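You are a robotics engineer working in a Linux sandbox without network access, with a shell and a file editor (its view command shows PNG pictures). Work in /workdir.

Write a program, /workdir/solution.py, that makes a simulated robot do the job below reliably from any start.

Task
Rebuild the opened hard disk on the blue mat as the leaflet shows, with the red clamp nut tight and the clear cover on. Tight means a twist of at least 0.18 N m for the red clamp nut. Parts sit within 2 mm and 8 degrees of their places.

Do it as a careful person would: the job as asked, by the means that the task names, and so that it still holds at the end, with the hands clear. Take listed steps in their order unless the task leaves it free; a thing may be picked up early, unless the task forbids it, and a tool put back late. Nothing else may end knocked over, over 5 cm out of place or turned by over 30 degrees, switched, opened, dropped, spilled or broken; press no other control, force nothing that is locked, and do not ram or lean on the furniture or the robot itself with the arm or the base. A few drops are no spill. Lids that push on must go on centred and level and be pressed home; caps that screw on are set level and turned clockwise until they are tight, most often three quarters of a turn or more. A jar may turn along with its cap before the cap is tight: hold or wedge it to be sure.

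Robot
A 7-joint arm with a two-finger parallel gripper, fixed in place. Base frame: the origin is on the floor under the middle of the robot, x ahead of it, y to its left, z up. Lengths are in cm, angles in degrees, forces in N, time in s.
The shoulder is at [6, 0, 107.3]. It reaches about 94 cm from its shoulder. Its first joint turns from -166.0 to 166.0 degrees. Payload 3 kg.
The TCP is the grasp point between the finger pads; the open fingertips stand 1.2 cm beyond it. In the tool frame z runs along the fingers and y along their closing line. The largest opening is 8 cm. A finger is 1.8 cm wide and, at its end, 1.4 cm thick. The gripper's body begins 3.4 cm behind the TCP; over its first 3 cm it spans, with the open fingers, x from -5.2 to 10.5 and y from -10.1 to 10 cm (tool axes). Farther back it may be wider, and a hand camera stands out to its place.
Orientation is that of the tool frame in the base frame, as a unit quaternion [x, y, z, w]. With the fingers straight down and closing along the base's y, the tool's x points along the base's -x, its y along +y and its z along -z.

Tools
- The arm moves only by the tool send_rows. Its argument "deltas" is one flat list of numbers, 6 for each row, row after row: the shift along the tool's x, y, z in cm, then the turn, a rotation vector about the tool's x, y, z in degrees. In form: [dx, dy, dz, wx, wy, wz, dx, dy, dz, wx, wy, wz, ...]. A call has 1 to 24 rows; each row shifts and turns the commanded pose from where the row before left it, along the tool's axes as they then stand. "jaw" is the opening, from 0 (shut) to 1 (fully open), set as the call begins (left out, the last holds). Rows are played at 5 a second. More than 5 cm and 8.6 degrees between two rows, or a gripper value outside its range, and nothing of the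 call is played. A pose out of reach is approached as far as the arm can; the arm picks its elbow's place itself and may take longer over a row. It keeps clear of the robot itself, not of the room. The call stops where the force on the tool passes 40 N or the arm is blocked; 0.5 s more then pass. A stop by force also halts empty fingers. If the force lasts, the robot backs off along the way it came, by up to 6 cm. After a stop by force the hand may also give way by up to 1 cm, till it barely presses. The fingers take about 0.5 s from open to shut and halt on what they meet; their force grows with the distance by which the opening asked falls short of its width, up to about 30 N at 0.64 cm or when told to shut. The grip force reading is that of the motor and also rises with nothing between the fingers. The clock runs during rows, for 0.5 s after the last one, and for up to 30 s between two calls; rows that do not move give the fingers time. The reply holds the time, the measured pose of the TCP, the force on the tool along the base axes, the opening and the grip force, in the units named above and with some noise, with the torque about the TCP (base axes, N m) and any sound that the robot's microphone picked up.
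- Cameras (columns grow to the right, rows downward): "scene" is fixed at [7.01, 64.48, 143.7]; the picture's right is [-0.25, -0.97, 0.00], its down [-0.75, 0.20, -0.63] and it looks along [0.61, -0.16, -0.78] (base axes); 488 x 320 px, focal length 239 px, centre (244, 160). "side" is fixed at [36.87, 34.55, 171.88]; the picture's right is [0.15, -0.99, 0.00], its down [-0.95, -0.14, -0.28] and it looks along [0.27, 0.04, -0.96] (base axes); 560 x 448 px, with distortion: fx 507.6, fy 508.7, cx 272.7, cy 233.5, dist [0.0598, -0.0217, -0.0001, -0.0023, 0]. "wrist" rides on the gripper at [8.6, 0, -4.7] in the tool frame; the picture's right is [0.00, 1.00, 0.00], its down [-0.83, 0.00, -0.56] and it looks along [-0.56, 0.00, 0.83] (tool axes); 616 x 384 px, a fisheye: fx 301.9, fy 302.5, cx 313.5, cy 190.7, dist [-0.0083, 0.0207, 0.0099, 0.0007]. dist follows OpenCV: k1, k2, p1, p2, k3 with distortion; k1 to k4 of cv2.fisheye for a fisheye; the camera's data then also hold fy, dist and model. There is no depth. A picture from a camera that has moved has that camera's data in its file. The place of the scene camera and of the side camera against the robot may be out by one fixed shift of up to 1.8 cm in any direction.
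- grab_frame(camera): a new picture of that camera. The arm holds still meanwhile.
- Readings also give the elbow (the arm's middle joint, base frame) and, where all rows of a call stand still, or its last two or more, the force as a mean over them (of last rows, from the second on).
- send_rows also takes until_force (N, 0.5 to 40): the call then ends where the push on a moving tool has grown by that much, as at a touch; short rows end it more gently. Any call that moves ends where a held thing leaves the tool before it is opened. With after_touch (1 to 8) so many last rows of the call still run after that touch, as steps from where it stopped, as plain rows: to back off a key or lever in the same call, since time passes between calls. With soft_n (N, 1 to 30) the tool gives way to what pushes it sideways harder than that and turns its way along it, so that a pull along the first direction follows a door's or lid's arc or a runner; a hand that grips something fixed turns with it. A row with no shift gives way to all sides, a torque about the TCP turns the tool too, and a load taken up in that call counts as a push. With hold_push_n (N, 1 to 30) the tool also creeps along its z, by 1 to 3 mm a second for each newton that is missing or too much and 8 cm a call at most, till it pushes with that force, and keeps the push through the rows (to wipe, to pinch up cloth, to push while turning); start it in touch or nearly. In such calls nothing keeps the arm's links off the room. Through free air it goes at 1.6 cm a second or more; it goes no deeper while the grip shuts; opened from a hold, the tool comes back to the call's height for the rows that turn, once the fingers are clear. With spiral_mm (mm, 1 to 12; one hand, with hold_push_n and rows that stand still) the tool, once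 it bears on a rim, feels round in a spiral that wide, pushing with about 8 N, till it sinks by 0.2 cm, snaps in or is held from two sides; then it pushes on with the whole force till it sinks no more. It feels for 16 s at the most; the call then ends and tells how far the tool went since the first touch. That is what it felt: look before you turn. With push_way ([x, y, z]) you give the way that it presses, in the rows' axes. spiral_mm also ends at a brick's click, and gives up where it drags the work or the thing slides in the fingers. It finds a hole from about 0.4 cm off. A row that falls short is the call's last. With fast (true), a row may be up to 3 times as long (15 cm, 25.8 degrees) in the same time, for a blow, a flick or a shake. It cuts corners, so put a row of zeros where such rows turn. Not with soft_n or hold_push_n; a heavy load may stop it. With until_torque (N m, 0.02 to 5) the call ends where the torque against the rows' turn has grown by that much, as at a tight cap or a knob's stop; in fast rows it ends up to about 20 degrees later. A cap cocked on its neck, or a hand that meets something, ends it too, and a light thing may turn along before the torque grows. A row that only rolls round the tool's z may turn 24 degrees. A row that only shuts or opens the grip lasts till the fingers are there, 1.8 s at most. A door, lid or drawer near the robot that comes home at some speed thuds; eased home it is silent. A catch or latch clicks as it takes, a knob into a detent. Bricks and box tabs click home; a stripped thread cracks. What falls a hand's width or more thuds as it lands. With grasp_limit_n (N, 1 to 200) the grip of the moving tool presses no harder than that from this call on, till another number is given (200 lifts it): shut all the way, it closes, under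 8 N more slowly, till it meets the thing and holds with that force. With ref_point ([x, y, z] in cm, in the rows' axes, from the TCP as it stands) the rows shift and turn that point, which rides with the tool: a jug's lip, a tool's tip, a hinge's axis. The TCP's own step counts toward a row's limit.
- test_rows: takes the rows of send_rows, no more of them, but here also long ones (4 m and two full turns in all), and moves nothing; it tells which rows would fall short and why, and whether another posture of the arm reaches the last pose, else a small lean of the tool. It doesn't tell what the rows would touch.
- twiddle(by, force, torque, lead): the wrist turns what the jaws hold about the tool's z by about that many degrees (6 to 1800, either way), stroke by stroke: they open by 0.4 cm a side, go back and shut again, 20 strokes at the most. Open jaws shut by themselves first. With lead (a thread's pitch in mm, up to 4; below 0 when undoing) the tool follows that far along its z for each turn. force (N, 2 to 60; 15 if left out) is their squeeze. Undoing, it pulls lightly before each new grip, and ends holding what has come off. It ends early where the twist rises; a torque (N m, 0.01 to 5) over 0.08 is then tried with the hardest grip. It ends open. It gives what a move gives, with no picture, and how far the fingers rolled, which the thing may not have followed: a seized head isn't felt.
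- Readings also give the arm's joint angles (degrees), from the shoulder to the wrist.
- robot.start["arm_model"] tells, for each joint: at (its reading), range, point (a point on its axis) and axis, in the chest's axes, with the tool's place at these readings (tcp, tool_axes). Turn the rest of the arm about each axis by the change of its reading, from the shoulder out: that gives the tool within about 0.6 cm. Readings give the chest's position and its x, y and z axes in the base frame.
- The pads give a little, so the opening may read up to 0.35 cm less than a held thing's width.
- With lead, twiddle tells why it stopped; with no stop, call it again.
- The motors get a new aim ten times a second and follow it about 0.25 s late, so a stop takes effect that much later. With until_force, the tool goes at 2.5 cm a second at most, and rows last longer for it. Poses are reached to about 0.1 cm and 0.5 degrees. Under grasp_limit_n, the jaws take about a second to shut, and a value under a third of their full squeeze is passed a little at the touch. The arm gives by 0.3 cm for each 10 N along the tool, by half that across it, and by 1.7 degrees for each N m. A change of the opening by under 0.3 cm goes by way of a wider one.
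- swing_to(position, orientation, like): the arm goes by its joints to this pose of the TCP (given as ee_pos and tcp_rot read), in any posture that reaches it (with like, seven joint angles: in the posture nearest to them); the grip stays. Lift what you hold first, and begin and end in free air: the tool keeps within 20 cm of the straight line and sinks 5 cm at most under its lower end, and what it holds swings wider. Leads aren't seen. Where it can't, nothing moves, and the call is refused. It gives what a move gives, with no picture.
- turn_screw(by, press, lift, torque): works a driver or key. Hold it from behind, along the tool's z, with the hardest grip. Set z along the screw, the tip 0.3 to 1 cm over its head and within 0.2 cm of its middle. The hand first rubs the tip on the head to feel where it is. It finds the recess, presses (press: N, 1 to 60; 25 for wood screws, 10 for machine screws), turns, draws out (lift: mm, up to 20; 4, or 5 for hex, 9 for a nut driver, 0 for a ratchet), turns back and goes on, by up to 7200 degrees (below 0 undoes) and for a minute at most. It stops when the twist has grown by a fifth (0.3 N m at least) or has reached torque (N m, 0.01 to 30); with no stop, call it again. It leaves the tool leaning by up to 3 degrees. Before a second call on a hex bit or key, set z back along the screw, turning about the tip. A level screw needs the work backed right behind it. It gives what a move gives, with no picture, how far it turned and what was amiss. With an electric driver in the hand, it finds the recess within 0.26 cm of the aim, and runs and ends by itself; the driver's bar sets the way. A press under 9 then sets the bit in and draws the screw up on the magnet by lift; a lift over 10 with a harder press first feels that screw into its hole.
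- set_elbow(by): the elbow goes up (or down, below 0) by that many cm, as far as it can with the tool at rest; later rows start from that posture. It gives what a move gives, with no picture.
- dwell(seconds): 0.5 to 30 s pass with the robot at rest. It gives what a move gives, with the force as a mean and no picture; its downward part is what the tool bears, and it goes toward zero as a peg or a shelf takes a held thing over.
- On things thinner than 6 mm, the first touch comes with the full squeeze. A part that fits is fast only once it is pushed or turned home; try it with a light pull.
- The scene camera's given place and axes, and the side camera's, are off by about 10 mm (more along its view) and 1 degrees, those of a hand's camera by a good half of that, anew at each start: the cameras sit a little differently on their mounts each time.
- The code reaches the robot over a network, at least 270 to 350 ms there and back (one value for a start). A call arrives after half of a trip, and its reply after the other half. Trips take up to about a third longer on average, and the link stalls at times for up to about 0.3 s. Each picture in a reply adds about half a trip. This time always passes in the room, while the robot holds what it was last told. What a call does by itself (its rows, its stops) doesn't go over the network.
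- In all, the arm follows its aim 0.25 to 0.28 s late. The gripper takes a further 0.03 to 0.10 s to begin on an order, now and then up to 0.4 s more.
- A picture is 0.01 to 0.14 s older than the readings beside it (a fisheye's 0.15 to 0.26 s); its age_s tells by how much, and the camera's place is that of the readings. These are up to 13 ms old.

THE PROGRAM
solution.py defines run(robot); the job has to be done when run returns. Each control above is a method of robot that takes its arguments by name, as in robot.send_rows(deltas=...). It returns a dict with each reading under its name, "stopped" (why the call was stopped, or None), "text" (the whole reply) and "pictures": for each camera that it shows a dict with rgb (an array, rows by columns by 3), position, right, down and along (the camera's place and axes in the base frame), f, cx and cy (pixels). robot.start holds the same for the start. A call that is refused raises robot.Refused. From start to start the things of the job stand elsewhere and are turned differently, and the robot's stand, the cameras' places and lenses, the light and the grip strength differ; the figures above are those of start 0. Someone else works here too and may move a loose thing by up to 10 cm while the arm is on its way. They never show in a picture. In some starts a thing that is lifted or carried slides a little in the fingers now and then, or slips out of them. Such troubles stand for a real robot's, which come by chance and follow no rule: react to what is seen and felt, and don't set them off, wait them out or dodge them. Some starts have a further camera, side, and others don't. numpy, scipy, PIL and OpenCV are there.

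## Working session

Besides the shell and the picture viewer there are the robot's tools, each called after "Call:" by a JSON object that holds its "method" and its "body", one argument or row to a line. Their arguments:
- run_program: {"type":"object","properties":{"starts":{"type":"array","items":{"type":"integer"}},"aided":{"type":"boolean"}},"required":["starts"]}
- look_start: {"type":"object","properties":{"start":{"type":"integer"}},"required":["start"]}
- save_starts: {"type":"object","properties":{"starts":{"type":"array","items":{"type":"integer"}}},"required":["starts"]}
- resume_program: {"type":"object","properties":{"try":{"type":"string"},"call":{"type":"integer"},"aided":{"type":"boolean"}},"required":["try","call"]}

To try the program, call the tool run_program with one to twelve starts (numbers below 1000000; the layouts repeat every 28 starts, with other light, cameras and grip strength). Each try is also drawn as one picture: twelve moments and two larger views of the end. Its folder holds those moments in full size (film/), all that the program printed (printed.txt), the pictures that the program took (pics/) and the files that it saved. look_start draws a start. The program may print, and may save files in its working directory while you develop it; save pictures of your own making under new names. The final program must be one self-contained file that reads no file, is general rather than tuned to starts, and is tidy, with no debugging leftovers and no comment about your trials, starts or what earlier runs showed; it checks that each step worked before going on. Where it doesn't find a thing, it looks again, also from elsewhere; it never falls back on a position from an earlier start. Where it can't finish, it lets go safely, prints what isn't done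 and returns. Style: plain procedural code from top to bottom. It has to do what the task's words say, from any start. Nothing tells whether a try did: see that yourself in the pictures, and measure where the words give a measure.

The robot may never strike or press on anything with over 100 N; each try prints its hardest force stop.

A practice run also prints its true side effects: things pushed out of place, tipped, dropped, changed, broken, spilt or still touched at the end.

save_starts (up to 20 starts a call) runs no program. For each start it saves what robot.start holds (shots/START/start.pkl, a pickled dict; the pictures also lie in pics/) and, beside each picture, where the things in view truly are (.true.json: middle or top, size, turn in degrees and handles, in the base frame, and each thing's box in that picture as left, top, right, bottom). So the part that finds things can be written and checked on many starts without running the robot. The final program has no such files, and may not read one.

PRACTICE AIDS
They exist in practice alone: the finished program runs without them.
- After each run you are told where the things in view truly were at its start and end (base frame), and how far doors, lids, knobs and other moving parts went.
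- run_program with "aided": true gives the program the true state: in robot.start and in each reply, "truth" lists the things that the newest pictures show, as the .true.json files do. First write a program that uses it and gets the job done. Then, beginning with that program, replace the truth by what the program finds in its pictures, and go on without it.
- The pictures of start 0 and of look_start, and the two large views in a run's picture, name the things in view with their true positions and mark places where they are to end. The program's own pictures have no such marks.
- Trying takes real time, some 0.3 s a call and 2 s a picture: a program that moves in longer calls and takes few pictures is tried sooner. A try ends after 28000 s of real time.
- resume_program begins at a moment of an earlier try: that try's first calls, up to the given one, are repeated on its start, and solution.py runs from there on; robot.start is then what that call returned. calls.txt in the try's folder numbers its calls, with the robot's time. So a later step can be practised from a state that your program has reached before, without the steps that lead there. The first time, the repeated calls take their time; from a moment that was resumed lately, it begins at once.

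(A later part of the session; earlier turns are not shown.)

Call:
{"method": "run_program", "body": {
  "starts": [364,367,369,370,372,374,377,378,382,385],
  "aided": false
}}

```text
start 364: the program ran to its end; ended at 789 s after 386 calls; force stops 0; side effects: none; picture: runs/039_start364/film.png
truly, at the start (base frame, cm): platter middle [46.3, 65.2, 77.3], turned -43.0 degrees; spacer ring middle [59.2, 60.3, 77.2], turned -56.0 degrees; platter middle [39.8, 58.3, 77.3], turned -43.0 degrees; spacer ring middle [54.3, 57.1, 77.2], turned -56.0 degrees; platter middle [33.3, 51.4, 77.3], turned -43.0 degrees; orange head ramp middle [60.1, 34.9, 75.9], turned -79.0 degrees; silver magnet yoke middle [63.5, 24.5, 77.1], turned -47.0 degrees; head stack middle [54.0, 32.2, 75.9], turned -15.0 degrees; blue magnet yoke middle [66.3, 21.4, 76.9], turned -47.0 degrees; white air filter middle [74.1, 40.0, 76.0], turned -91.0 degrees; clear service cover middle [81.5, 32.6, 77.3], turned -129.0 degrees; red clamp nut middle [49.4, 53.8, 77.4], turned -56.0 degrees; platter board middle [39.8, 58.3, 76.4], turned -43.0 degrees; purple cache battery middle [23.0, 64.0, 77.3], turned -57.0 degrees; ring board middle [54.3, 57.1, 76.2], turned -56.0 degrees
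truly, at the end (base frame, cm): platter middle [59.3, 47.0, 77.8], turned 3.0 degrees; spacer ring middle [59.3, 47.0, 77.6], turned 2.0 degrees; platter middle [59.3, 47.0, 77.3], turned -61.0 degrees; spacer ring middle [59.3, 47.0, 77.0], turned -66.0 degrees; platter middle [59.3, 47.0, 76.8], turned -59.0 degrees; orange head ramp middle [57.4, 43.4, 77.0], turned -17.0 degrees; silver magnet yoke middle [64.0, 41.5, 76.8], turned -17.0 degrees; head stack middle [61.3, 42.3, 77.3], turned -18.0 degrees; blue magnet yoke middle [64.0, 41.5, 77.4], turned -17.0 degrees; white air filter middle [66.5, 44.2, 77.1], turned -45.0 degrees; clear service cover middle [61.1, 44.9, 79.0], turned -45.0 degrees; red clamp nut middle [59.3, 47.0, 78.3], turned -140.0 degrees; ring board middle [54.3, 57.1, 76.2], turned -56.0 degrees; platter board middle [39.8, 58.3, 76.4], turned -43.0 degrees; parts board middle [67.4, 20.2, 76.4], turned -47.0 degrees; leaflet middle [85.5, 63.9, 88.3], turned -41.0 degrees
All parts are fitted, the nut is tight and the cover is on.

start 367: the program ran to its end; ended at 806 s after 393 calls; force stops 0; side effects: none; picture: runs/039_start367/film.png
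truly, at the start (base frame, cm): platter middle [38.6, 64.2, 77.3], turned -46.0 degrees; spacer ring middle [47.3, 55.5, 77.2], turned -53.0 degrees; platter middle [31.8, 57.5, 77.3], turned -46.0 degrees; spacer ring middle [42.6, 52.0, 77.2], turned -53.0 degrees; platter middle [25.0, 50.9, 77.3], turned -46.0 degrees; orange head ramp middle [36.0, 33.9, 75.9], turned -47.0 degrees; silver magnet yoke middle [49.5, 32.3, 77.1], turned -49.0 degrees; head stack middle [61.7, 41.5, 77.5], turned -22.0 degrees; blue magnet yoke middle [52.2, 29.1, 76.9], turned -49.0 degrees; white air filter middle [63.8, 33.4, 76.0], turned 81.0 degrees; clear service cover middle [78.6, 29.4, 77.3], turned -64.0 degrees; red clamp nut middle [37.9, 48.5, 77.4], turned -53.0 degrees; purple cache battery middle [15.9, 64.0, 77.3], turned -57.0 degrees; platter board middle [31.8, 57.5, 76.4], turned -46.0 degrees; black fan middle [10.3, 69.7, 78.2], turned -35.0 degrees; orange boot stick middle [23.5, 73.2, 78.2], turned -45.0 degrees
truly, at the end (base frame, cm): platter middle [52.3, 47.0, 77.8], turned -67.0 degrees; spacer ring middle [52.3, 47.0, 77.6], turned -60.0 degrees; platter middle [52.3, 47.0, 77.3], turned -64.0 degrees; spacer ring middle [52.3, 47.0, 77.0], turned -65.0 degrees; platter middle [52.3, 47.0, 76.8], turned -68.0 degrees; orange head ramp middle [50.4, 43.5, 77.0], turned -17.0 degrees; silver magnet yoke middle [56.9, 41.5, 76.8], turned -17.0 degrees; head stack middle [54.2, 42.3, 77.3], turned -18.0 degrees; blue magnet yoke middle [57.0, 41.5, 77.4], turned -17.0 degrees; white air filter middle [59.4, 44.3, 77.1], turned 135.0 degrees; clear service cover middle [54.1, 44.9, 79.0], turned -45.0 degrees; red clamp nut middle [52.3, 47.0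, 78.3], turned -141.0 degrees; ring board middle [42.6, 52.0, 76.2], turned -53.0 degrees; parts board middle [53.2, 27.8, 76.4], turned -49.0 degrees; leaflet middle [70.9, 70.1, 88.3], turned -40.0 degrees; platter board middle [31.8, 57.5, 76.4], turned -46.0 degrees
All parts are fitted, the nut is tight and the cover is on.

start 369: the program ran to its end; ended at 795 s after 399 calls; force stops 0; side effects: none; picture: runs/039_start369/film.png
truly, at the start (base frame, cm): platter middle [46.8, 58.4, 77.3], turned -43.0 degrees; spacer ring middle [52.7, 50.4, 77.2], turned -31.0 degrees; platter middle [40.3, 51.5, 77.3], turned -43.0 degrees; spacer ring middle [49.7, 45.3, 77.2], turned -31.0 degrees; platter middle [33.8, 44.6, 77.3], turned -43.0 degrees; orange head ramp middle [55.4, 33.0, 75.9], turned -55.0 degrees; silver magnet yoke middle [62.7, 22.5, 77.1], turned -54.0 degrees; head stack middle [66.7, 5.7, 75.9], turned -91.0 degrees; blue magnet yoke middle [65.2, 19.1, 76.9], turned -54.0 degrees; white air filter middle [51.0, 32.8, 76.0], turned 148.0 degrees; clear service cover middle [77.5, 28.5, 77.3], turned 43.0 degrees; red clamp nut middle [46.7, 40.3, 77.4], turned -31.0 degrees; purple cache battery middle [23.0, 56.9, 77.3], turned -57.0 degrees; platter board middle [40.3, 51.5, 76.4], turned -43.0 degrees; black fan middle [17.3, 62.6, 78.2], turned -35.0 degrees; orange boot stick middle [30.6, 66.1, 78.2], turned -45.0 degrees
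truly, at the end (base frame, cm): platter middle [59.3, 40.0, 77.8], turned -172.0 degrees; spacer ring middle [59.3, 39.9, 77.6], turned 147.0 degrees; platter middle [59.3, 39.9, 77.3], turned -55.0 degrees; spacer ring middle [59.3, 40.0, 77.0], turned -40.0 degrees; platter middle [59.4, 39.9, 76.8], turned -52.0 degrees; orange head ramp middle [57.4, 36.4, 77.0], turned -17.0 degrees; silver magnet yoke middle [64.0, 34.4, 76.8], turned -17.0 degrees; head stack middle [61.3, 35.2, 77.3], turned -17.0 degrees; blue magnet yoke middle [64.0, 34.4, 77.4], turned -17.0 degrees; white air filter middle [66.5, 37.2, 77.1], turned 136.0 degrees; clear service cover middle [61.2, 37.9, 79.0], turned -45.0 degrees; red clamp nut middle [59.3, 40.0, 78.3], turned -86.0 degrees; ring board middle [49.7, 45.3, 76.2], turned -31.0 degrees; parts board middle [66.2, 17.7, 76.4], turned -54.0 degrees; platter board middle [40.3, 51.5, 76.4], turned -43.0 degrees; leaflet middle [84.1, 61.4, 88.3], turned -47.0 degrees
All parts are fitted, the nut is tight and the cover is on.

start 370: the program ran to its end; ended at 772 s after 364 calls; force stops 0; side effects: none; picture: runs/039_start370/film.png
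truly, at the start (base frame, cm): platter middle [44.9, 55.8, 77.3], turned -44.0 degrees; spacer ring middle [44.7, 43.1, 77.2], turned -32.0 degrees; platter middle [38.2, 49.1, 77.3], turned -44.0 degrees; spacer ring middle [41.5, 38.1, 77.2], turned -32.0 degrees; platter middle [31.6, 42.3, 77.3], turned -44.0 degrees; orange head ramp middle [42.0, 15.5, 75.7], turned -45.0 degrees; silver magnet yoke middle [57.4, 15.7, 77.1], turned -35.0 degrees; head stack middle [67.5, 16.2, 75.9], turned 130.0 degrees; blue magnet yoke middle [60.8, 13.3, 76.9], turned -35.0 degrees; white air filter middle [67.2, -1.2, 76.0], turned -114.0 degrees; clear service cover middle [75.8, 23.5, 77.3], turned 116.0 degrees; red clamp nut middle [38.4, 33.1, 77.4], turned -32.0 degrees; purple cache battery middle [19.4, 53.4, 77.3], turned -57.0 degrees; black fan middle [13.8, 59.0, 78.2], turned -35.0 degrees; ring board middle [41.5, 38.1, 76.2], turned -32.0 degrees; platter board middle [38.2, 49.1, 76.4], turned -44.0 degrees
truly, at the end (base frame, cm): platter middle [55.8, 36.5, 77.8], turned -87.0 degrees; spacer ring middle [55.8, 36.4, 77.6], turned -72.0 degrees; platter middle [55.8, 36.4, 77.3], turned -57.0 degrees; spacer ring middle [55.8, 36.4, 77.0], turned -44.0 degrees; platter middle [55.8, 36.4, 76.8], turned -55.0 degrees; orange head ramp middle [53.9, 32.9, 77.0], turned -17.0 degrees; silver magnet yoke middle [60.5, 30.9, 76.8], turned -17.0 degrees; head stack middle [57.7, 31.7, 77.3], turned -17.0 degrees; blue magnet yoke middle [60.5, 30.8, 77.4], turned -17.0 degrees; white air filter middle [62.9, 33.7, 77.1], turned -45.0 degrees; clear service cover middle [57.6, 34.3, 79.0], turned 135.0 degrees; red clamp nut middle [55.8, 36.4, 78.3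], turned -97.0 degrees; ring board middle [41.5, 38.1, 76.2], turned -32.0 degrees; parts board middle [62.1, 12.4, 76.4], turned -35.0 degrees; platter board middle [38.2, 49.1, 76.4], turned -44.0 degrees; leaflet middle [83.3, 51.4, 88.3], turned -40.0 degrees
All parts are fitted, the nut is tight and the cover is on.

start 372: the program ran to its end; ended at 814 s after 390 calls; force stops 0; side effects: none; picture: runs/039_start372/film.png
truly, at the start (base frame, cm): platter middle [37.6, 64.1, 77.3], turned -43.0 degrees; spacer ring middle [37.1, 50.8, 77.2], turned -45.0 degrees; platter middle [31.1, 57.2, 77.3], turned -43.0 degrees; spacer ring middle [32.9, 46.6, 77.2], turned -45.0 degrees; platter middle [24.6, 50.2, 77.3], turned -43.0 degrees; orange head ramp middle [57.2, 48.2, 75.9], turned 58.0 degrees; silver magnet yoke middle [51.7, 18.8, 77.1], turned -46.0 degrees; head stack middle [51.8, 40.1, 77.0], turned 107.0 degrees; blue magnet yoke middle [54.6, 15.8, 76.9], turned -46.0 degrees; white air filter middle [42.9, 19.6, 76.0], turned -131.0 degrees; clear service cover middle [65.4, 32.5, 77.3], turned -124.0 degrees; red clamp nut middle [28.8, 42.5, 77.4], turned -45.0 degrees; parts board middle [55.7, 14.6, 76.4], turned -46.0 degrees; brass chip shield middle [75.8, 4.1, 76.9], turned -45.0 degrees; green bridge board middle [79.4, 7.6, 77.0], turned -45.0 degrees; blue corner bumper middle [76.4, -5.7, 75.8], turned -37.0 degrees
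truly, at the end (base frame, cm): platter middle [48.7, 43.5, 77.8], turned -62.0 degrees; spacer ring middle [48.7, 43.5, 77.6], turned -60.0 degrees; platter middle [48.7, 43.5, 77.3], turned -52.0 degrees; spacer ring middle [48.7, 43.5, 77.0], turned -60.0 degrees; platter middle [48.7, 43.5, 76.8], turned -65.0 degrees; orange head ramp middle [46.8, 39.9, 77.0], turned -17.0 degrees; silver magnet yoke middle [53.4, 37.9, 76.8], turned -17.0 degrees; head stack middle [50.6, 38.8, 77.3], turned -17.0 degrees; blue magnet yoke middle [53.4, 37.9, 77.4], turned -17.0 degrees; white air filter middle [55.9, 40.7, 77.1], turned 135.0 degrees; clear service cover middle [50.6, 41.4, 79.0], turned -45.0 degrees; red clamp nut middle [48.7, 43.5, 78.3], turned -79.0 degrees; ring board middle [32.9, 46.6, 76.2], turned -45.0 degrees; platter board middle [31.1, 57.2, 76.4], turned -43.0 degrees; parts board middle [55.7, 14.6, 76.4], turned -46.0 degrees; leaflet middle [65.0, 70.5, 88.3], turned -43.0 degrees
All parts are fitted, the nut is tight and the cover is on.

start 374: the program ran to its end; ended at 731 s after 362 calls; force stops 0; side effects: none; picture: runs/039_start374/film.png
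truly, at the start (base frame, cm): platter middle [89.3, 18.2, 77.3], turned -87.0 degrees; spacer ring middle [82.8, 8.3, 77.2], turned -87.0 degrees; platter middle [79.8, 17.7, 77.3], turned -87.0 degrees; spacer ring middle [77.0, 8.0, 77.2], turned -87.0 degrees; platter middle [70.3, 17.2, 77.3], turned -87.0 degrees; orange head ramp middle [60.2, -2.9, 75.9], turned -73.0 degrees; silver magnet yoke middle [73.0, -21.2, 77.1], turned -99.0 degrees; head stack middle [59.0, -21.5, 75.9], turned -149.0 degrees; blue magnet yoke middle [72.3, -25.3, 76.9], turned -99.0 degrees; white air filter middle [67.6, -5.2, 76.0], turned -14.0 degrees; clear service cover middle [86.2, -27.1, 77.3], turned -105.0 degrees; red clamp nut middle [71.1, 7.7, 77.4], turned -87.0 degrees; purple cache battery middle [66.5, 34.0, 77.3], turned -102.0 degrees; black fan middle [66.5, 42.0, 78.2], turned -80.0 degrees
truly, at the end (base frame, cm): platter middle [80.2, -3.7, 77.8], turned 64.0 degrees; spacer ring middle [80.2, -3.7, 77.6], turned 43.0 degrees; platter middle [80.2, -3.6, 77.3], turned -102.0 degrees; spacer ring middle [80.2, -3.6, 77.0], turned -101.0 degrees; platter middle [80.2, -3.7, 76.8], turned -100.0 degrees; orange head ramp middle [76.3, -4.9, 77.0], turned -62.0 degrees; silver magnet yoke middle [79.6, -10.9, 76.8], turned -62.0 degrees; head stack middle [78.2, -8.4, 77.3], turned -62.0 degrees; blue magnet yoke middle [79.6, -10.9, 77.4], turned -62.0 degrees; white air filter middle [83.3, -10.7, 77.1], turned -90.0 degrees; clear service cover middle [80.0, -6.5, 79.0], turned -90.0 degrees; red clamp nut middle [80.2, -3.7, 78.3], turned -141.0 degrees; ring board middle [77.0, 8.0, 76.2], turned -87.0 degrees; parts board middle [72.0, -26.9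, 76.4], turned -99.0 degrees; platter board middle [79.8, 17.7, 76.4], turned -87.0 degrees; leaflet middle [110.5, -12.1, 88.3], turned -98.0 degrees
All parts are fitted, the nut is tight and the cover is on.

start 377: the program ran to its end; ended at 1114 s after 544 calls; force stops 0; side effects: none; picture: runs/039_start377/film.png
truly, at the start (base frame, cm): platter middle [43.7, 62.7, 77.3], turned -45.0 degrees; spacer ring middle [56.0, 58.3, 77.2], turned -41.0 degrees; platter middle [36.9, 56.0, 77.3], turned -45.0 degrees; spacer ring middle [52.2, 53.8, 77.2], turned -41.0 degrees; platter middle [30.2, 49.4, 77.3], turned -45.0 degrees; orange head ramp middle [51.2, 17.3, 75.9], turned 154.0 degrees; silver magnet yoke middle [56.0, 26.6, 77.1], turned -53.0 degrees; head stack middle [67.2, 35.0, 75.9], turned 51.0 degrees; blue magnet yoke middle [58.5, 23.2, 76.9], turned -53.0 degrees; white air filter middle [45.6, 34.8, 76.0], turned -109.0 degrees; clear service cover middle [79.8, 24.4, 77.3], turned 103.0 degrees; red clamp nut middle [48.3, 49.4, 77.4], turned -41.0 degrees; platter board middle [36.9, 56.0, 76.4], turned -45.0 degrees; purple cache battery middle [19.4, 60.5, 77.3], turned -57.0 degrees; orange boot stick middle [27.1, 69.7, 78.2], turned -45.0 degrees; black fan middle [13.8, 66.1, 78.2], turned -35.0 degrees
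truly, at the end (base frame, cm): platter middle [55.8, 43.5, 77.8], turned 19.0 degrees; spacer ring middle [55.8, 43.5, 77.6], turned 50.0 degrees; platter middle [55.8, 43.5, 77.3], turned -88.0 degrees; spacer ring middle [55.8, 43.5, 77.0], turned -53.0 degrees; platter middle [55.8, 43.5, 76.8], turned -62.0 degrees; orange head ramp middle [53.9, 39.9, 77.0], turned -17.0 degrees; silver magnet yoke middle [60.5, 37.9, 76.8], turned -17.0 degrees; head stack middle [66.3, 29.8, 75.9], turned -106.0 degrees; blue magnet yoke middle [58.5, 23.2, 76.9], turned -53.0 degrees; white air filter middle [45.6, 34.8, 76.0], turned -109.0 degrees; clear service cover middle [79.8, 24.4, 77.3], turned 103.0 degrees; red clamp nut middle [55.8, 43.5, 78.3], turned -91.0 degrees; parts board middle [59.5, 21.9, 76.4], turned -53.0 degrees; ring board middle [52.2, 53.8, 76.2], turned -41.0 degrees; green bridge board middle [86.5, 7.6, 77.0], turned -45.0 degrees; brass chip shield middle [82.9, 4.1, 76.9], turned -45.0 degrees
Not fitted: head stack, blue yoke, white filter, clear cover

start 378: the program ran to its end; ended at 1126 s after 530 calls; force stops 0; side effects: none; picture: runs/039_start378/film.png
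truly, at the start (base frame, cm): platter middle [53.5, 64.4, 77.3], turned -48.0 degrees; spacer ring middle [51.6, 46.2, 77.2], turned -14.0 degrees; platter middle [46.4, 58.1, 77.3], turned -48.0 degrees; spacer ring middle [50.1, 40.5, 77.2], turned -14.0 degrees; platter middle [39.4, 51.8, 77.3], turned -48.0 degrees; orange head ramp middle [58.9, 19.5, 75.9], turned 146.0 degrees; silver magnet yoke middle [67.0, 21.4, 77.1], turned -45.0 degrees; head stack middle [68.9, 45.8, 77.1], turned 60.0 degrees; blue magnet yoke middle [69.9, 18.5, 76.9], turned -45.0 degrees; white air filter middle [38.7, 34.3, 76.0], turned -127.0 degrees; clear service cover middle [83.7, 30.1, 77.3], turned 134.0 degrees; red clamp nut middle [48.6, 34.8, 77.4], turned -14.0 degrees; parts board middle [71.1, 17.3, 76.4], turned -45.0 degrees; brass chip shield middle [89.9, 4.1, 76.9], turned -45.0 degrees; blue corner bumper middle [90.5, -5.7, 75.8], turned -37.0 degrees
truly, at the end (base frame, cm): platter middle [62.9, 43.5, 77.8], turned 106.0 degrees; spacer ring middle [62.9, 43.5, 77.6], turned -149.0 degrees; platter middle [62.9, 43.5, 77.3], turned 23.0 degrees; spacer ring middle [62.9, 43.5, 77.0], turned -21.0 degrees; platter middle [62.9, 43.5, 76.8], turned -56.0 degrees; orange head ramp middle [61.0, 40.0, 77.0], turned -17.0 degrees; silver magnet yoke middle [67.6, 37.9, 76.8], turned -17.0 degrees; head stack middle [64.8, 38.8, 77.3], turned -17.0 degrees; blue magnet yoke middle [67.5, 37.9, 77.4], turned -17.0 degrees; white air filter middle [70.0, 40.7, 77.1], turned 135.0 degrees; clear service cover middle [64.7, 41.4, 79.0], turned 135.0 degrees; red clamp nut middle [62.9, 43.5, 78.3], turned -67.0 degrees; ring board middle [50.1, 40.5,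 76.2], turned -14.0 degrees; platter board middle [46.4, 58.1, 76.4], turned -48.0 degrees; parts board middle [71.1, 17.3, 76.4], turned -45.0 degrees; leaflet middle [91.1, 60.3, 88.3], turned -47.0 degrees
All parts are fitted, the nut is tight and the cover is on.

start 382: the program ran to its end; ended at 937 s after 469 calls; force stops 0; side effects: none; picture: runs/039_start382/film.png
truly, at the start (base frame, cm): platter middle [47.5, 65.5, 77.3], turned -44.0 degrees; spacer ring middle [55.8, 57.1, 77.2], turned -50.0 degrees; platter middle [41.0, 58.6, 77.3], turned -44.0 degrees; spacer ring middle [51.3, 53.3, 77.2], turned -50.0 degrees; platter middle [34.4, 51.7, 77.3], turned -44.0 degrees; orange head ramp middle [48.6, 28.6, 75.9], turned -139.0 degrees; silver magnet yoke middle [61.9, 25.3, 77.1], turned -55.0 degrees; head stack middle [84.1, 42.6, 75.9], turned 124.0 degrees; blue magnet yoke middle [64.3, 21.8, 76.9], turned -55.0 degrees; white air filter middle [47.9, 35.3, 76.0], turned -123.0 degrees; clear service cover middle [74.5, 33.7, 77.3], turned -150.0 degrees; red clamp nut middle [46.8, 49.5, 77.4], turned -50.0 degrees; purple cache battery middle [23.0, 64.0, 77.3], turned -57.0 degrees; black fan middle [17.3, 69.7, 78.2], turned -35.0 degrees; platter board middle [41.0, 58.6, 76.4], turned -44.0 degrees; orange boot stick middle [30.6, 73.2, 78.2], turned -45.0 degrees
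truly, at the end (base frame, cm): platter middle [59.3, 47.0, 77.8], turned 164.0 degrees; spacer ring middle [59.3, 47.0, 77.6], turned -165.0 degrees; platter middle [59.3, 47.0, 77.3], turned -67.0 degrees; spacer ring middle [59.3, 47.1, 77.0], turned -61.0 degrees; platter middle [59.3, 47.1, 76.8], turned -55.0 degrees; orange head ramp middle [57.4, 43.5, 77.0], turned -17.0 degrees; silver magnet yoke middle [64.0, 41.4, 76.8], turned -17.0 degrees; head stack middle [61.2, 42.3, 77.3], turned -17.0 degrees; blue magnet yoke middle [64.1, 41.5, 77.4], turned -17.0 degrees; white air filter middle [66.5, 44.2, 77.1], turned 135.0 degrees; clear service cover middle [61.2, 44.9, 79.0], turned 135.0 degrees; red clamp nut middle [59.3, 47.0, 78.3], turned -98.0 degrees; ring board middle [51.3, 53.3, 76.2], turned -50.0 degrees; platter board middle [41.0, 58.6, 76.4], turned -44.0 degrees; leaflet middle [72.0, 74.5, 88.3], turned -41.0 degrees; parts board middle [65.2, 20.5, 76.4], turned -55.0 degrees
All parts are fitted, the nut is tight and the cover is on.

start 385: the program ran to its end; ended at 869 s after 420 calls; force stops 0; side effects: none; picture: runs/039_start385/film.png
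truly, at the start (base frame, cm): platter middle [33.0, 71.9, 77.3], turned -48.0 degrees; spacer ring middle [34.5, 61.4, 77.2], turned -42.0 degrees; platter middle [26.0, 65.4, 77.3], turned -48.0 degrees; spacer ring middle [30.6, 57.0, 77.2], turned -42.0 degrees; platter middle [19.0, 59.0, 77.3], turned -48.0 degrees; orange head ramp middle [43.8, 64.4, 75.9], turned 152.0 degrees; silver magnet yoke middle [51.7, 37.0, 77.1], turned -34.0 degrees; head stack middle [58.2, 51.2, 75.9], turned 108.0 degrees; blue magnet yoke middle [55.2, 34.6, 76.9], turned -34.0 degrees; white air filter middle [38.7, 67.1, 76.0], turned -29.0 degrees; clear service cover middle [33.6, 39.1, 77.3], turned 144.0 degrees; red clamp nut middle [26.6, 52.6, 77.4], turned -42.0 degrees; parts board middle [56.5, 33.7, 76.4], turned -34.0 degrees; ring board middle [30.6, 57.0, 76.2], turned -42.0 degrees
truly, at the end (base frame, cm): platter middle [41.7, 50.5, 77.8], turned 20.0 degrees; spacer ring middle [41.7, 50.6, 77.6], turned 2.0 degrees; platter middle [41.6, 50.5, 77.3], turned -73.0 degrees; spacer ring middle [41.6, 50.6, 77.0], turned -56.0 degrees; platter middle [41.6, 50.6, 76.8], turned -79.0 degrees; orange head ramp middle [39.8, 47.0, 77.0], turned -17.0 degrees; silver magnet yoke middle [46.3, 45.0, 76.8], turned -17.0 degrees; head stack middle [43.6, 45.9, 77.3], turned -17.0 degrees; blue magnet yoke middle [46.4, 45.0, 77.4], turned -17.0 degrees; white air filter middle [48.8, 47.8, 77.1], turned -45.0 degrees; clear service cover middle [43.5, 48.4, 79.0], turned 135.0 degrees; red clamp nut middle [41.6, 50.6, 78.3], turned -94.0 degrees; ring board middle [30.6, 57.0, 76.2], turned -42.0 degrees; parts board middle [56.5, 33.7, 76.4], turned -34.0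 degrees; platter board middle [26.0, 65.4, 76.4], turned -48.0 degrees; leaflet middle [64.8, 72.9, 88.3], turned -47.0 degrees
All parts are fitted, the nut is tight and the cover is on.
```

View /workdir/runs/039_start377/film.png

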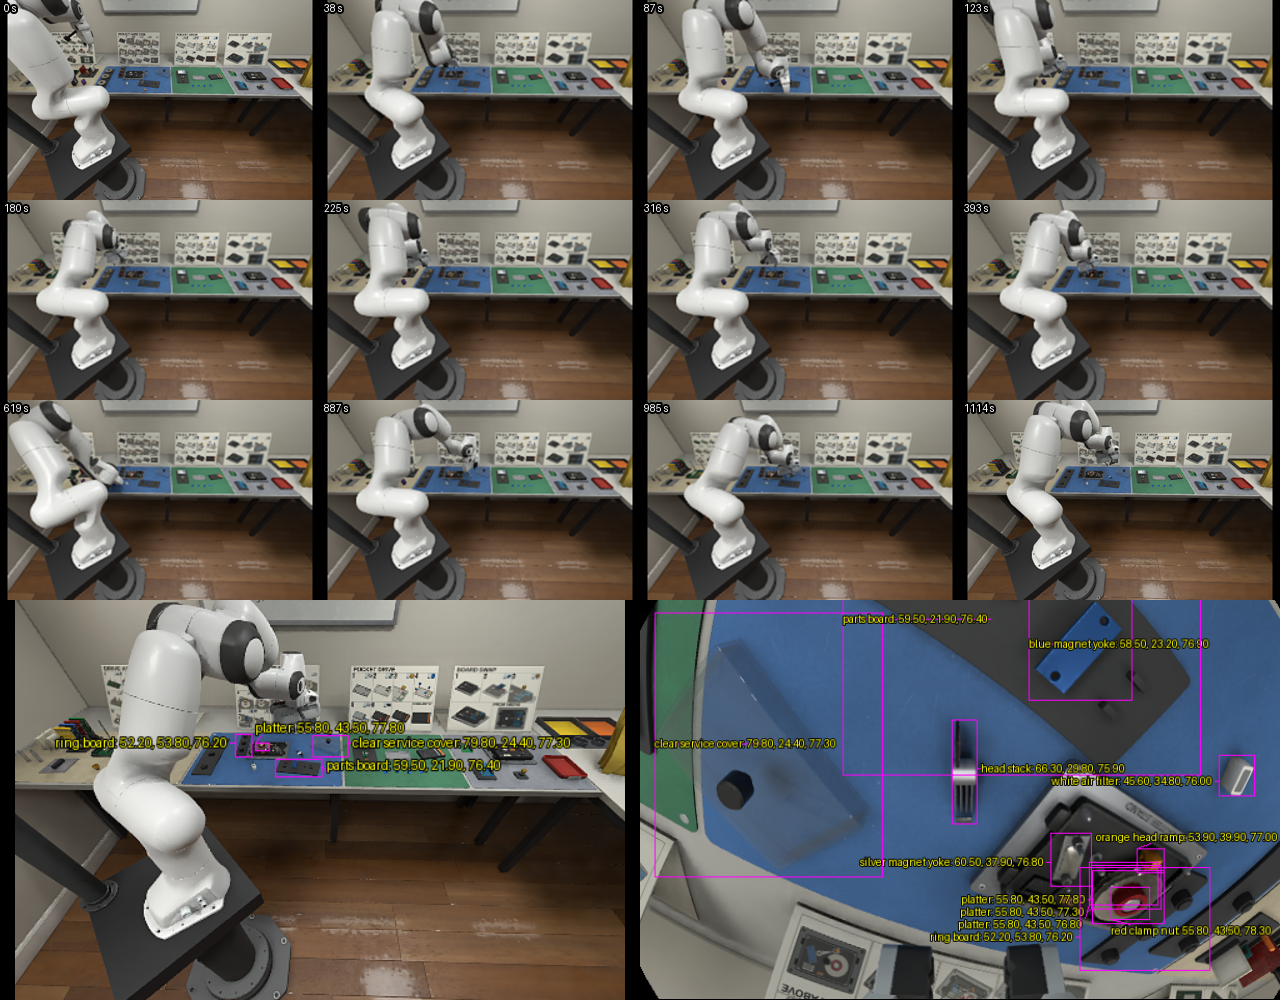

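```bash
cd /workdir; ls runs/039_start377 runs/039_start377/film; ls runs/039_start377/pics | wc -l; du -sh runs/039_start377; awk 'NR>=270' runs/039_start377/calls.txt | cut -c1-170 | head -60
```

```text
runs/039_start377:
calls.txt
film
film.png
pics
printed.txt
solution.py

runs/039_start377/film:
00_0s.png
01_38s.png
02_87s.png
03_123s.png
04_180s.png
05_225s.png
06_316s.png
07_393s.png
08_619s.png
09_887s.png
10_985s.png
11_1114s.png
334
51M	runs/039_start377
270 590.4 s send_rows
271 592.1 s send_rows
272 594.0 s send_rows
273 595.7 s send_rows
274 597.6 s send_rows
275 598.0 s grab_frame
276 601.4 s send_rows
277 601.8 s grab_frame
278 604.9 s send_rows
279 605.3 s grab_frame
280 609.6 s send_rows
281 610.1 s grab_frame
282 612.0 s send_rows
283 613.2 s send_rows
284 614.3 s send_rows
285 615.4 s send_rows
286 617.5 s send_rows
287 619.4 s send_rows
288 619.8 s grab_frame
289 621.8 s send_rows
290 627.1 s send_rows
291 627.6 s grab_frame
292 629.5 s send_rows
293 630.7 s send_rows
294 632.4 s send_rows
295 634.2 s send_rows
296 637.5 s send_rows
297 641.2 s send_rows
298 641.7 s grab_frame
299 645.3 s send_rows
300 645.7 s grab_frame
301 649.2 s send_rows
302 649.6 s grab_frame
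303 652.6 s send_rows
304 653.0 s grab_frame
305 657.2 s send_rows
306 657.6 s grab_frame
307 662.0 s send_rows
308 662.4 s grab_frame
309 668.3 s send_rows
310 668.7 s grab_frame
311 671.4 s send_rows
312 671.7 s grab_frame
313 674.6 s send_rows
314 675.1 s grab_frame
315 678.0 s send_rows
316 678.4 s grab_frame
317 681.2 s send_rows
318 681.6 s grab_frame
319 684.5 s send_rows
320 685.0 s grab_frame
321 717.9 s send_rows
322 718.3 s grab_frame
323 721.8 s send_rows
324 722.2 s grab_frame
325 725.8 s send_rows
326 726.1 s grab_frame
327 733.6 s send_rows
328 736.7 s send_rows
329 737.1 s grab_frame
```

```bash
cd /workdir && ls runs/039_start377/pics | head -6; ls runs/039_start377/pics | tail -4; cat runs/039_start377/pics/$(ls runs/039_start377/pics | grep json | tail -1); echo; awk '/grab_frame/{n++; if ($1>=270) printf "%d:#%s@%s ", n, $1, $2}' runs/039_start377/calls.txt; ls tmp | tr '\n' ' '
```

```text
000_scene.json
000_scene.png
000_side.json
000_side.png
000_wrist.json
000_wrist.png
587_wrist.json
587_wrist.png
590_wrist.json
590_wrist.png
{"position": [63.75, 20.49, 83.04], "right": [-0.9612, 0.2758, -0.001], "down": [0.2271, 0.7938, 0.5641], "along": [0.1564, 0.542, -0.8257], "f": 301.9, "cx": 313.5, "cy": 190.7, "fy": 302.5, "dist": [-0.0083, 0.0207, 0.0099, 0.0007], "model": "fisheye", "age_s": 0.212}
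87:#275@598.0 88:#277@601.8 89:#279@605.3 90:#281@610.1 91:#288@619.8 92:#291@627.6 93:#298@641.7 94:#300@645.7 95:#302@649.6 96:#304@653.0 97:#306@657.6 98:#308@662.4 99:#310@668.7 100:#312@671.7 101:#314@675.1 102:#316@678.4 103:#318@681.6 104:#320@685.0 105:#322@718.3 106:#324@722.2 107:#326@726.1 108:#329@737.1 109:#334@743.9 110:#337@752.1 111:#344@762.6 112:#346@766.7 113:#348@770.1 114:#350@777.5 115:#354@783.4 116:#357@787.9 117:#367@802.1 118:#369@805.9 119:#371@809.6 120:#373@817.0 121:#377@822.9 122:#380@827.6 123:#388@839.1 124:#390@843.0 125:#392@846.4 126:#394@853.7 127:#398@859.5 128:#401@866.1 129:#410@879.0 130:#412@883.1 131:#414@887.0 132:#416@894.2 133:#420@899.9 134:#423@904.5 135:#430@915.0 136:#432@919.0 137:#434@922.8 138:#436@930.1 139:#440@935.8 140:#443@940.4 141:#453@954.1 142:#455@958.0 143:#457@962.0 144:#459@969.6 145:#464@976.4 146:#467@981.1 147:#476@994.3 148:#478@998.4 149:#480@1002.5 150:#482@1010.0 151:#488@1017.8 152:#491@1022.4 153:#501@1036.7 154:#503@1040.7 155:#505@1044.5 156:#507@1051.9 157:#512@1058.8 158:#515@1063.3 159:#525@1077.4 160:#527@1081.3 161:#529@1085.3 162:#531@1093.0 163:#535@1098.9 164:#538@1103.5 a.png a1.py ba0.py ba1.py c_models_old.py cal0.pkl cam.py cmp.py e1.py e2.py e3.py e4.py ed.py env.py env17.py filt.png final_039.py hub.png ins.pkl j.npy layouts.pkl lg.sh lib0.py lib1.py loose59.pkl loose60.pkl loose62.pkl loose63.pkl loose65.pkl loose66.pkl loose69.pkl loose70.pkl loose77.pkl loose79.pkl loose81.pkl lst.py m.png m0.py m1.py m2.png m2.py mc1.txt mc1b.txt mc2.txt mc2b.txt o.py o0.txt o1.txt o2.txt piv.png q.py ramp.png sets.pkl smoke.py src_017 src_025 src_031 src_033 src_034 src_035 t.py t1.png t1.py t10.py t11.py t12.py t13.py t14.py t15.py t16.py t17.py t18.py t19.py t2.py t20.py t21.py t22.py t23.py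 t3.py t30.py t31.py t32.py t32b.py t33.py t34.py t4.png t4.py t40.py t41.py t42.py t43.py t44.py t45.py t46.py t47.py t48.py t49.py t5.png t5.py t50.py t51.py t52.py t53.py t54.py t55.py t56.py t57.py t58.py t59.py t6.py t60.py t61.py t62.py t63.py t64.py t65.py t66.py t67.py t68.py t69.py t7.py t70.py t71.py t72.py t73.py t74.py t75.py t76.py t77.py t78.py t79.py t8.py t80.py t81.py t9.png t9.py v.py v2.py v3.py v4.py v5.py x1.py x2.py 
```

```bash
cd /workdir && cat > tmp/mont.py <<'E'
import sys,glob,cv2,numpy as np,os
d=sys.argv[1]; idx=[int(x) for x in sys.argv[2].split(',')]; cols=int(sys.argv[3]) if len(sys.argv)>3 else 4
fs=sorted([f for f in glob.glob(d+'/pics/*_wrist.png') if not os.path.basename(f).startswith('000')],key=lambda f:int(os.path.basename(f).split('_')[0]))
ims=[]
for i in idx:
    im=cv2.imread(fs[i-1])[40:384,120:510].copy(); cv2.putText(im,str(i),(5,20),0,0.7,(0,255,255),2); ims.append(im)
while len(ims)%cols: ims.append(ims[0]*0)
cv2.imwrite('tmp/m.png',np.vstack([np.hstack(ims[i:i+cols]) for i in range(0,len(ims),cols)]))
E
python3 tmp/mont.py runs/039_start377 87,90,91,92,93,105,108,109,110,111,115,116,117,121,122,123; cat tmp/t78.py
```

```text
exec(open('/workdir/tmp/t33.py').read().split("if __name__")[0])
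LAY=pickle.load(open('/workdir/tmp/layouts.pkl','rb'))
STEP={'orange ramp':0,'head stack':8,'white filter':10,'clear cover':11}
def scene(seed,hard=True):
    rng=np.random.default_rng(seed); s=list(LAY)[rng.integers(len(LAY))]; STATE.update(revive(LAY[s])); STATE['failed']=[]; STATE.pop('needed',None)
    name=list(STEP)[seed%4]; n=STEP[name]; model=NAMES[name]; mat=STATE['mat']
    STATE['fitted']=[seat_for(*st) for st in STEPS[:n]]; later=[st[0] for st in STEPS[n+1:]]
    STATE['loose']=[t for t in STATE['loose'] if any(t['model'] is m for m in later) and not is_in_drive(t)]
    for _ in range(3000):
        c=mat['p']+mat['R']@[rng.uniform(-31,31),rng.uniform(-19,19.5),0]; R=turned(rng.uniform(0,360)*UP)
        th=dict(model=model,p=c+0.88*R[:,0]*(model is HEAD),R=R); r=np.linalg.norm((c-SHOULDER)[:2])
        pts=th['p']+model['edges'][:,0]@R.T; pts[:,2]=mat['p'][2]+0.3
        if r>89.5 or gaps(pts,surroundings(th)).min()<0.3: continue
        if hard and not (r>78 or on_mat(c)[1]>14) : continue
        break
    else: return None
    STATE['loose'].append(th); return s,th,seat_for(*STEPS[n])
def moved(th,pl):
    pose=pl['place']['pose']; new=posed(pose,levelled(pose['R'])); new['p']=new['p']-on_mat(outline_of(new))[:,2].min()*UP
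    forget(th); STATE['loose'].append(new); return new
def chain(th,seat):
    out=[]
    for _ in range(6):
        pl=plan_for(th,seat)
        if pl and pl['place']['pose']['depth']: return True,out+['fit %.0f'%pl['cost']]
        cost=pl['cost'] if pl else np.inf; ob,need=find_obstacle(th,cost) if cost>GRAZE else (None,None)
        if ob: out.append('aside '+ob['model']['name']); moved(ob,plan_moving(ob,False,need))
        elif pl: out.append("move %.0f w%.1f"%(pl["cost"],pl["grip"]["width"])); th=moved(th,pl)
        else: return False,out+['no plan']
    return False,out
if __name__=='__main__':
  seeds=range(int(sys.argv[1]),int(sys.argv[2])) if len(sys.argv)==3 else map(int,sys.argv[1:])
  for seed in seeds:
    sc=scene(seed,seed<1000)
    if not sc: continue
    s,th,seat=sc; t0=time.time(); c=th['p']-0.88*th['R'][:,0]*(th['model'] is HEAD); d=f"{seed} L{s} {th['model']['name']} {fmt(on_mat(c)[:2],0)} r{np.linalg.norm((c-SHOULDER)[:2]):.0f} rel yaw {wrap(bearing(th['R'][:,0])-bearing(c-SHOULDER)):.0f}"
    ok,out=chain(th,seat); print('ok ' if ok else 'BAD',d,out,'%.0fs'%(time.time()-t0),flush=True)
```

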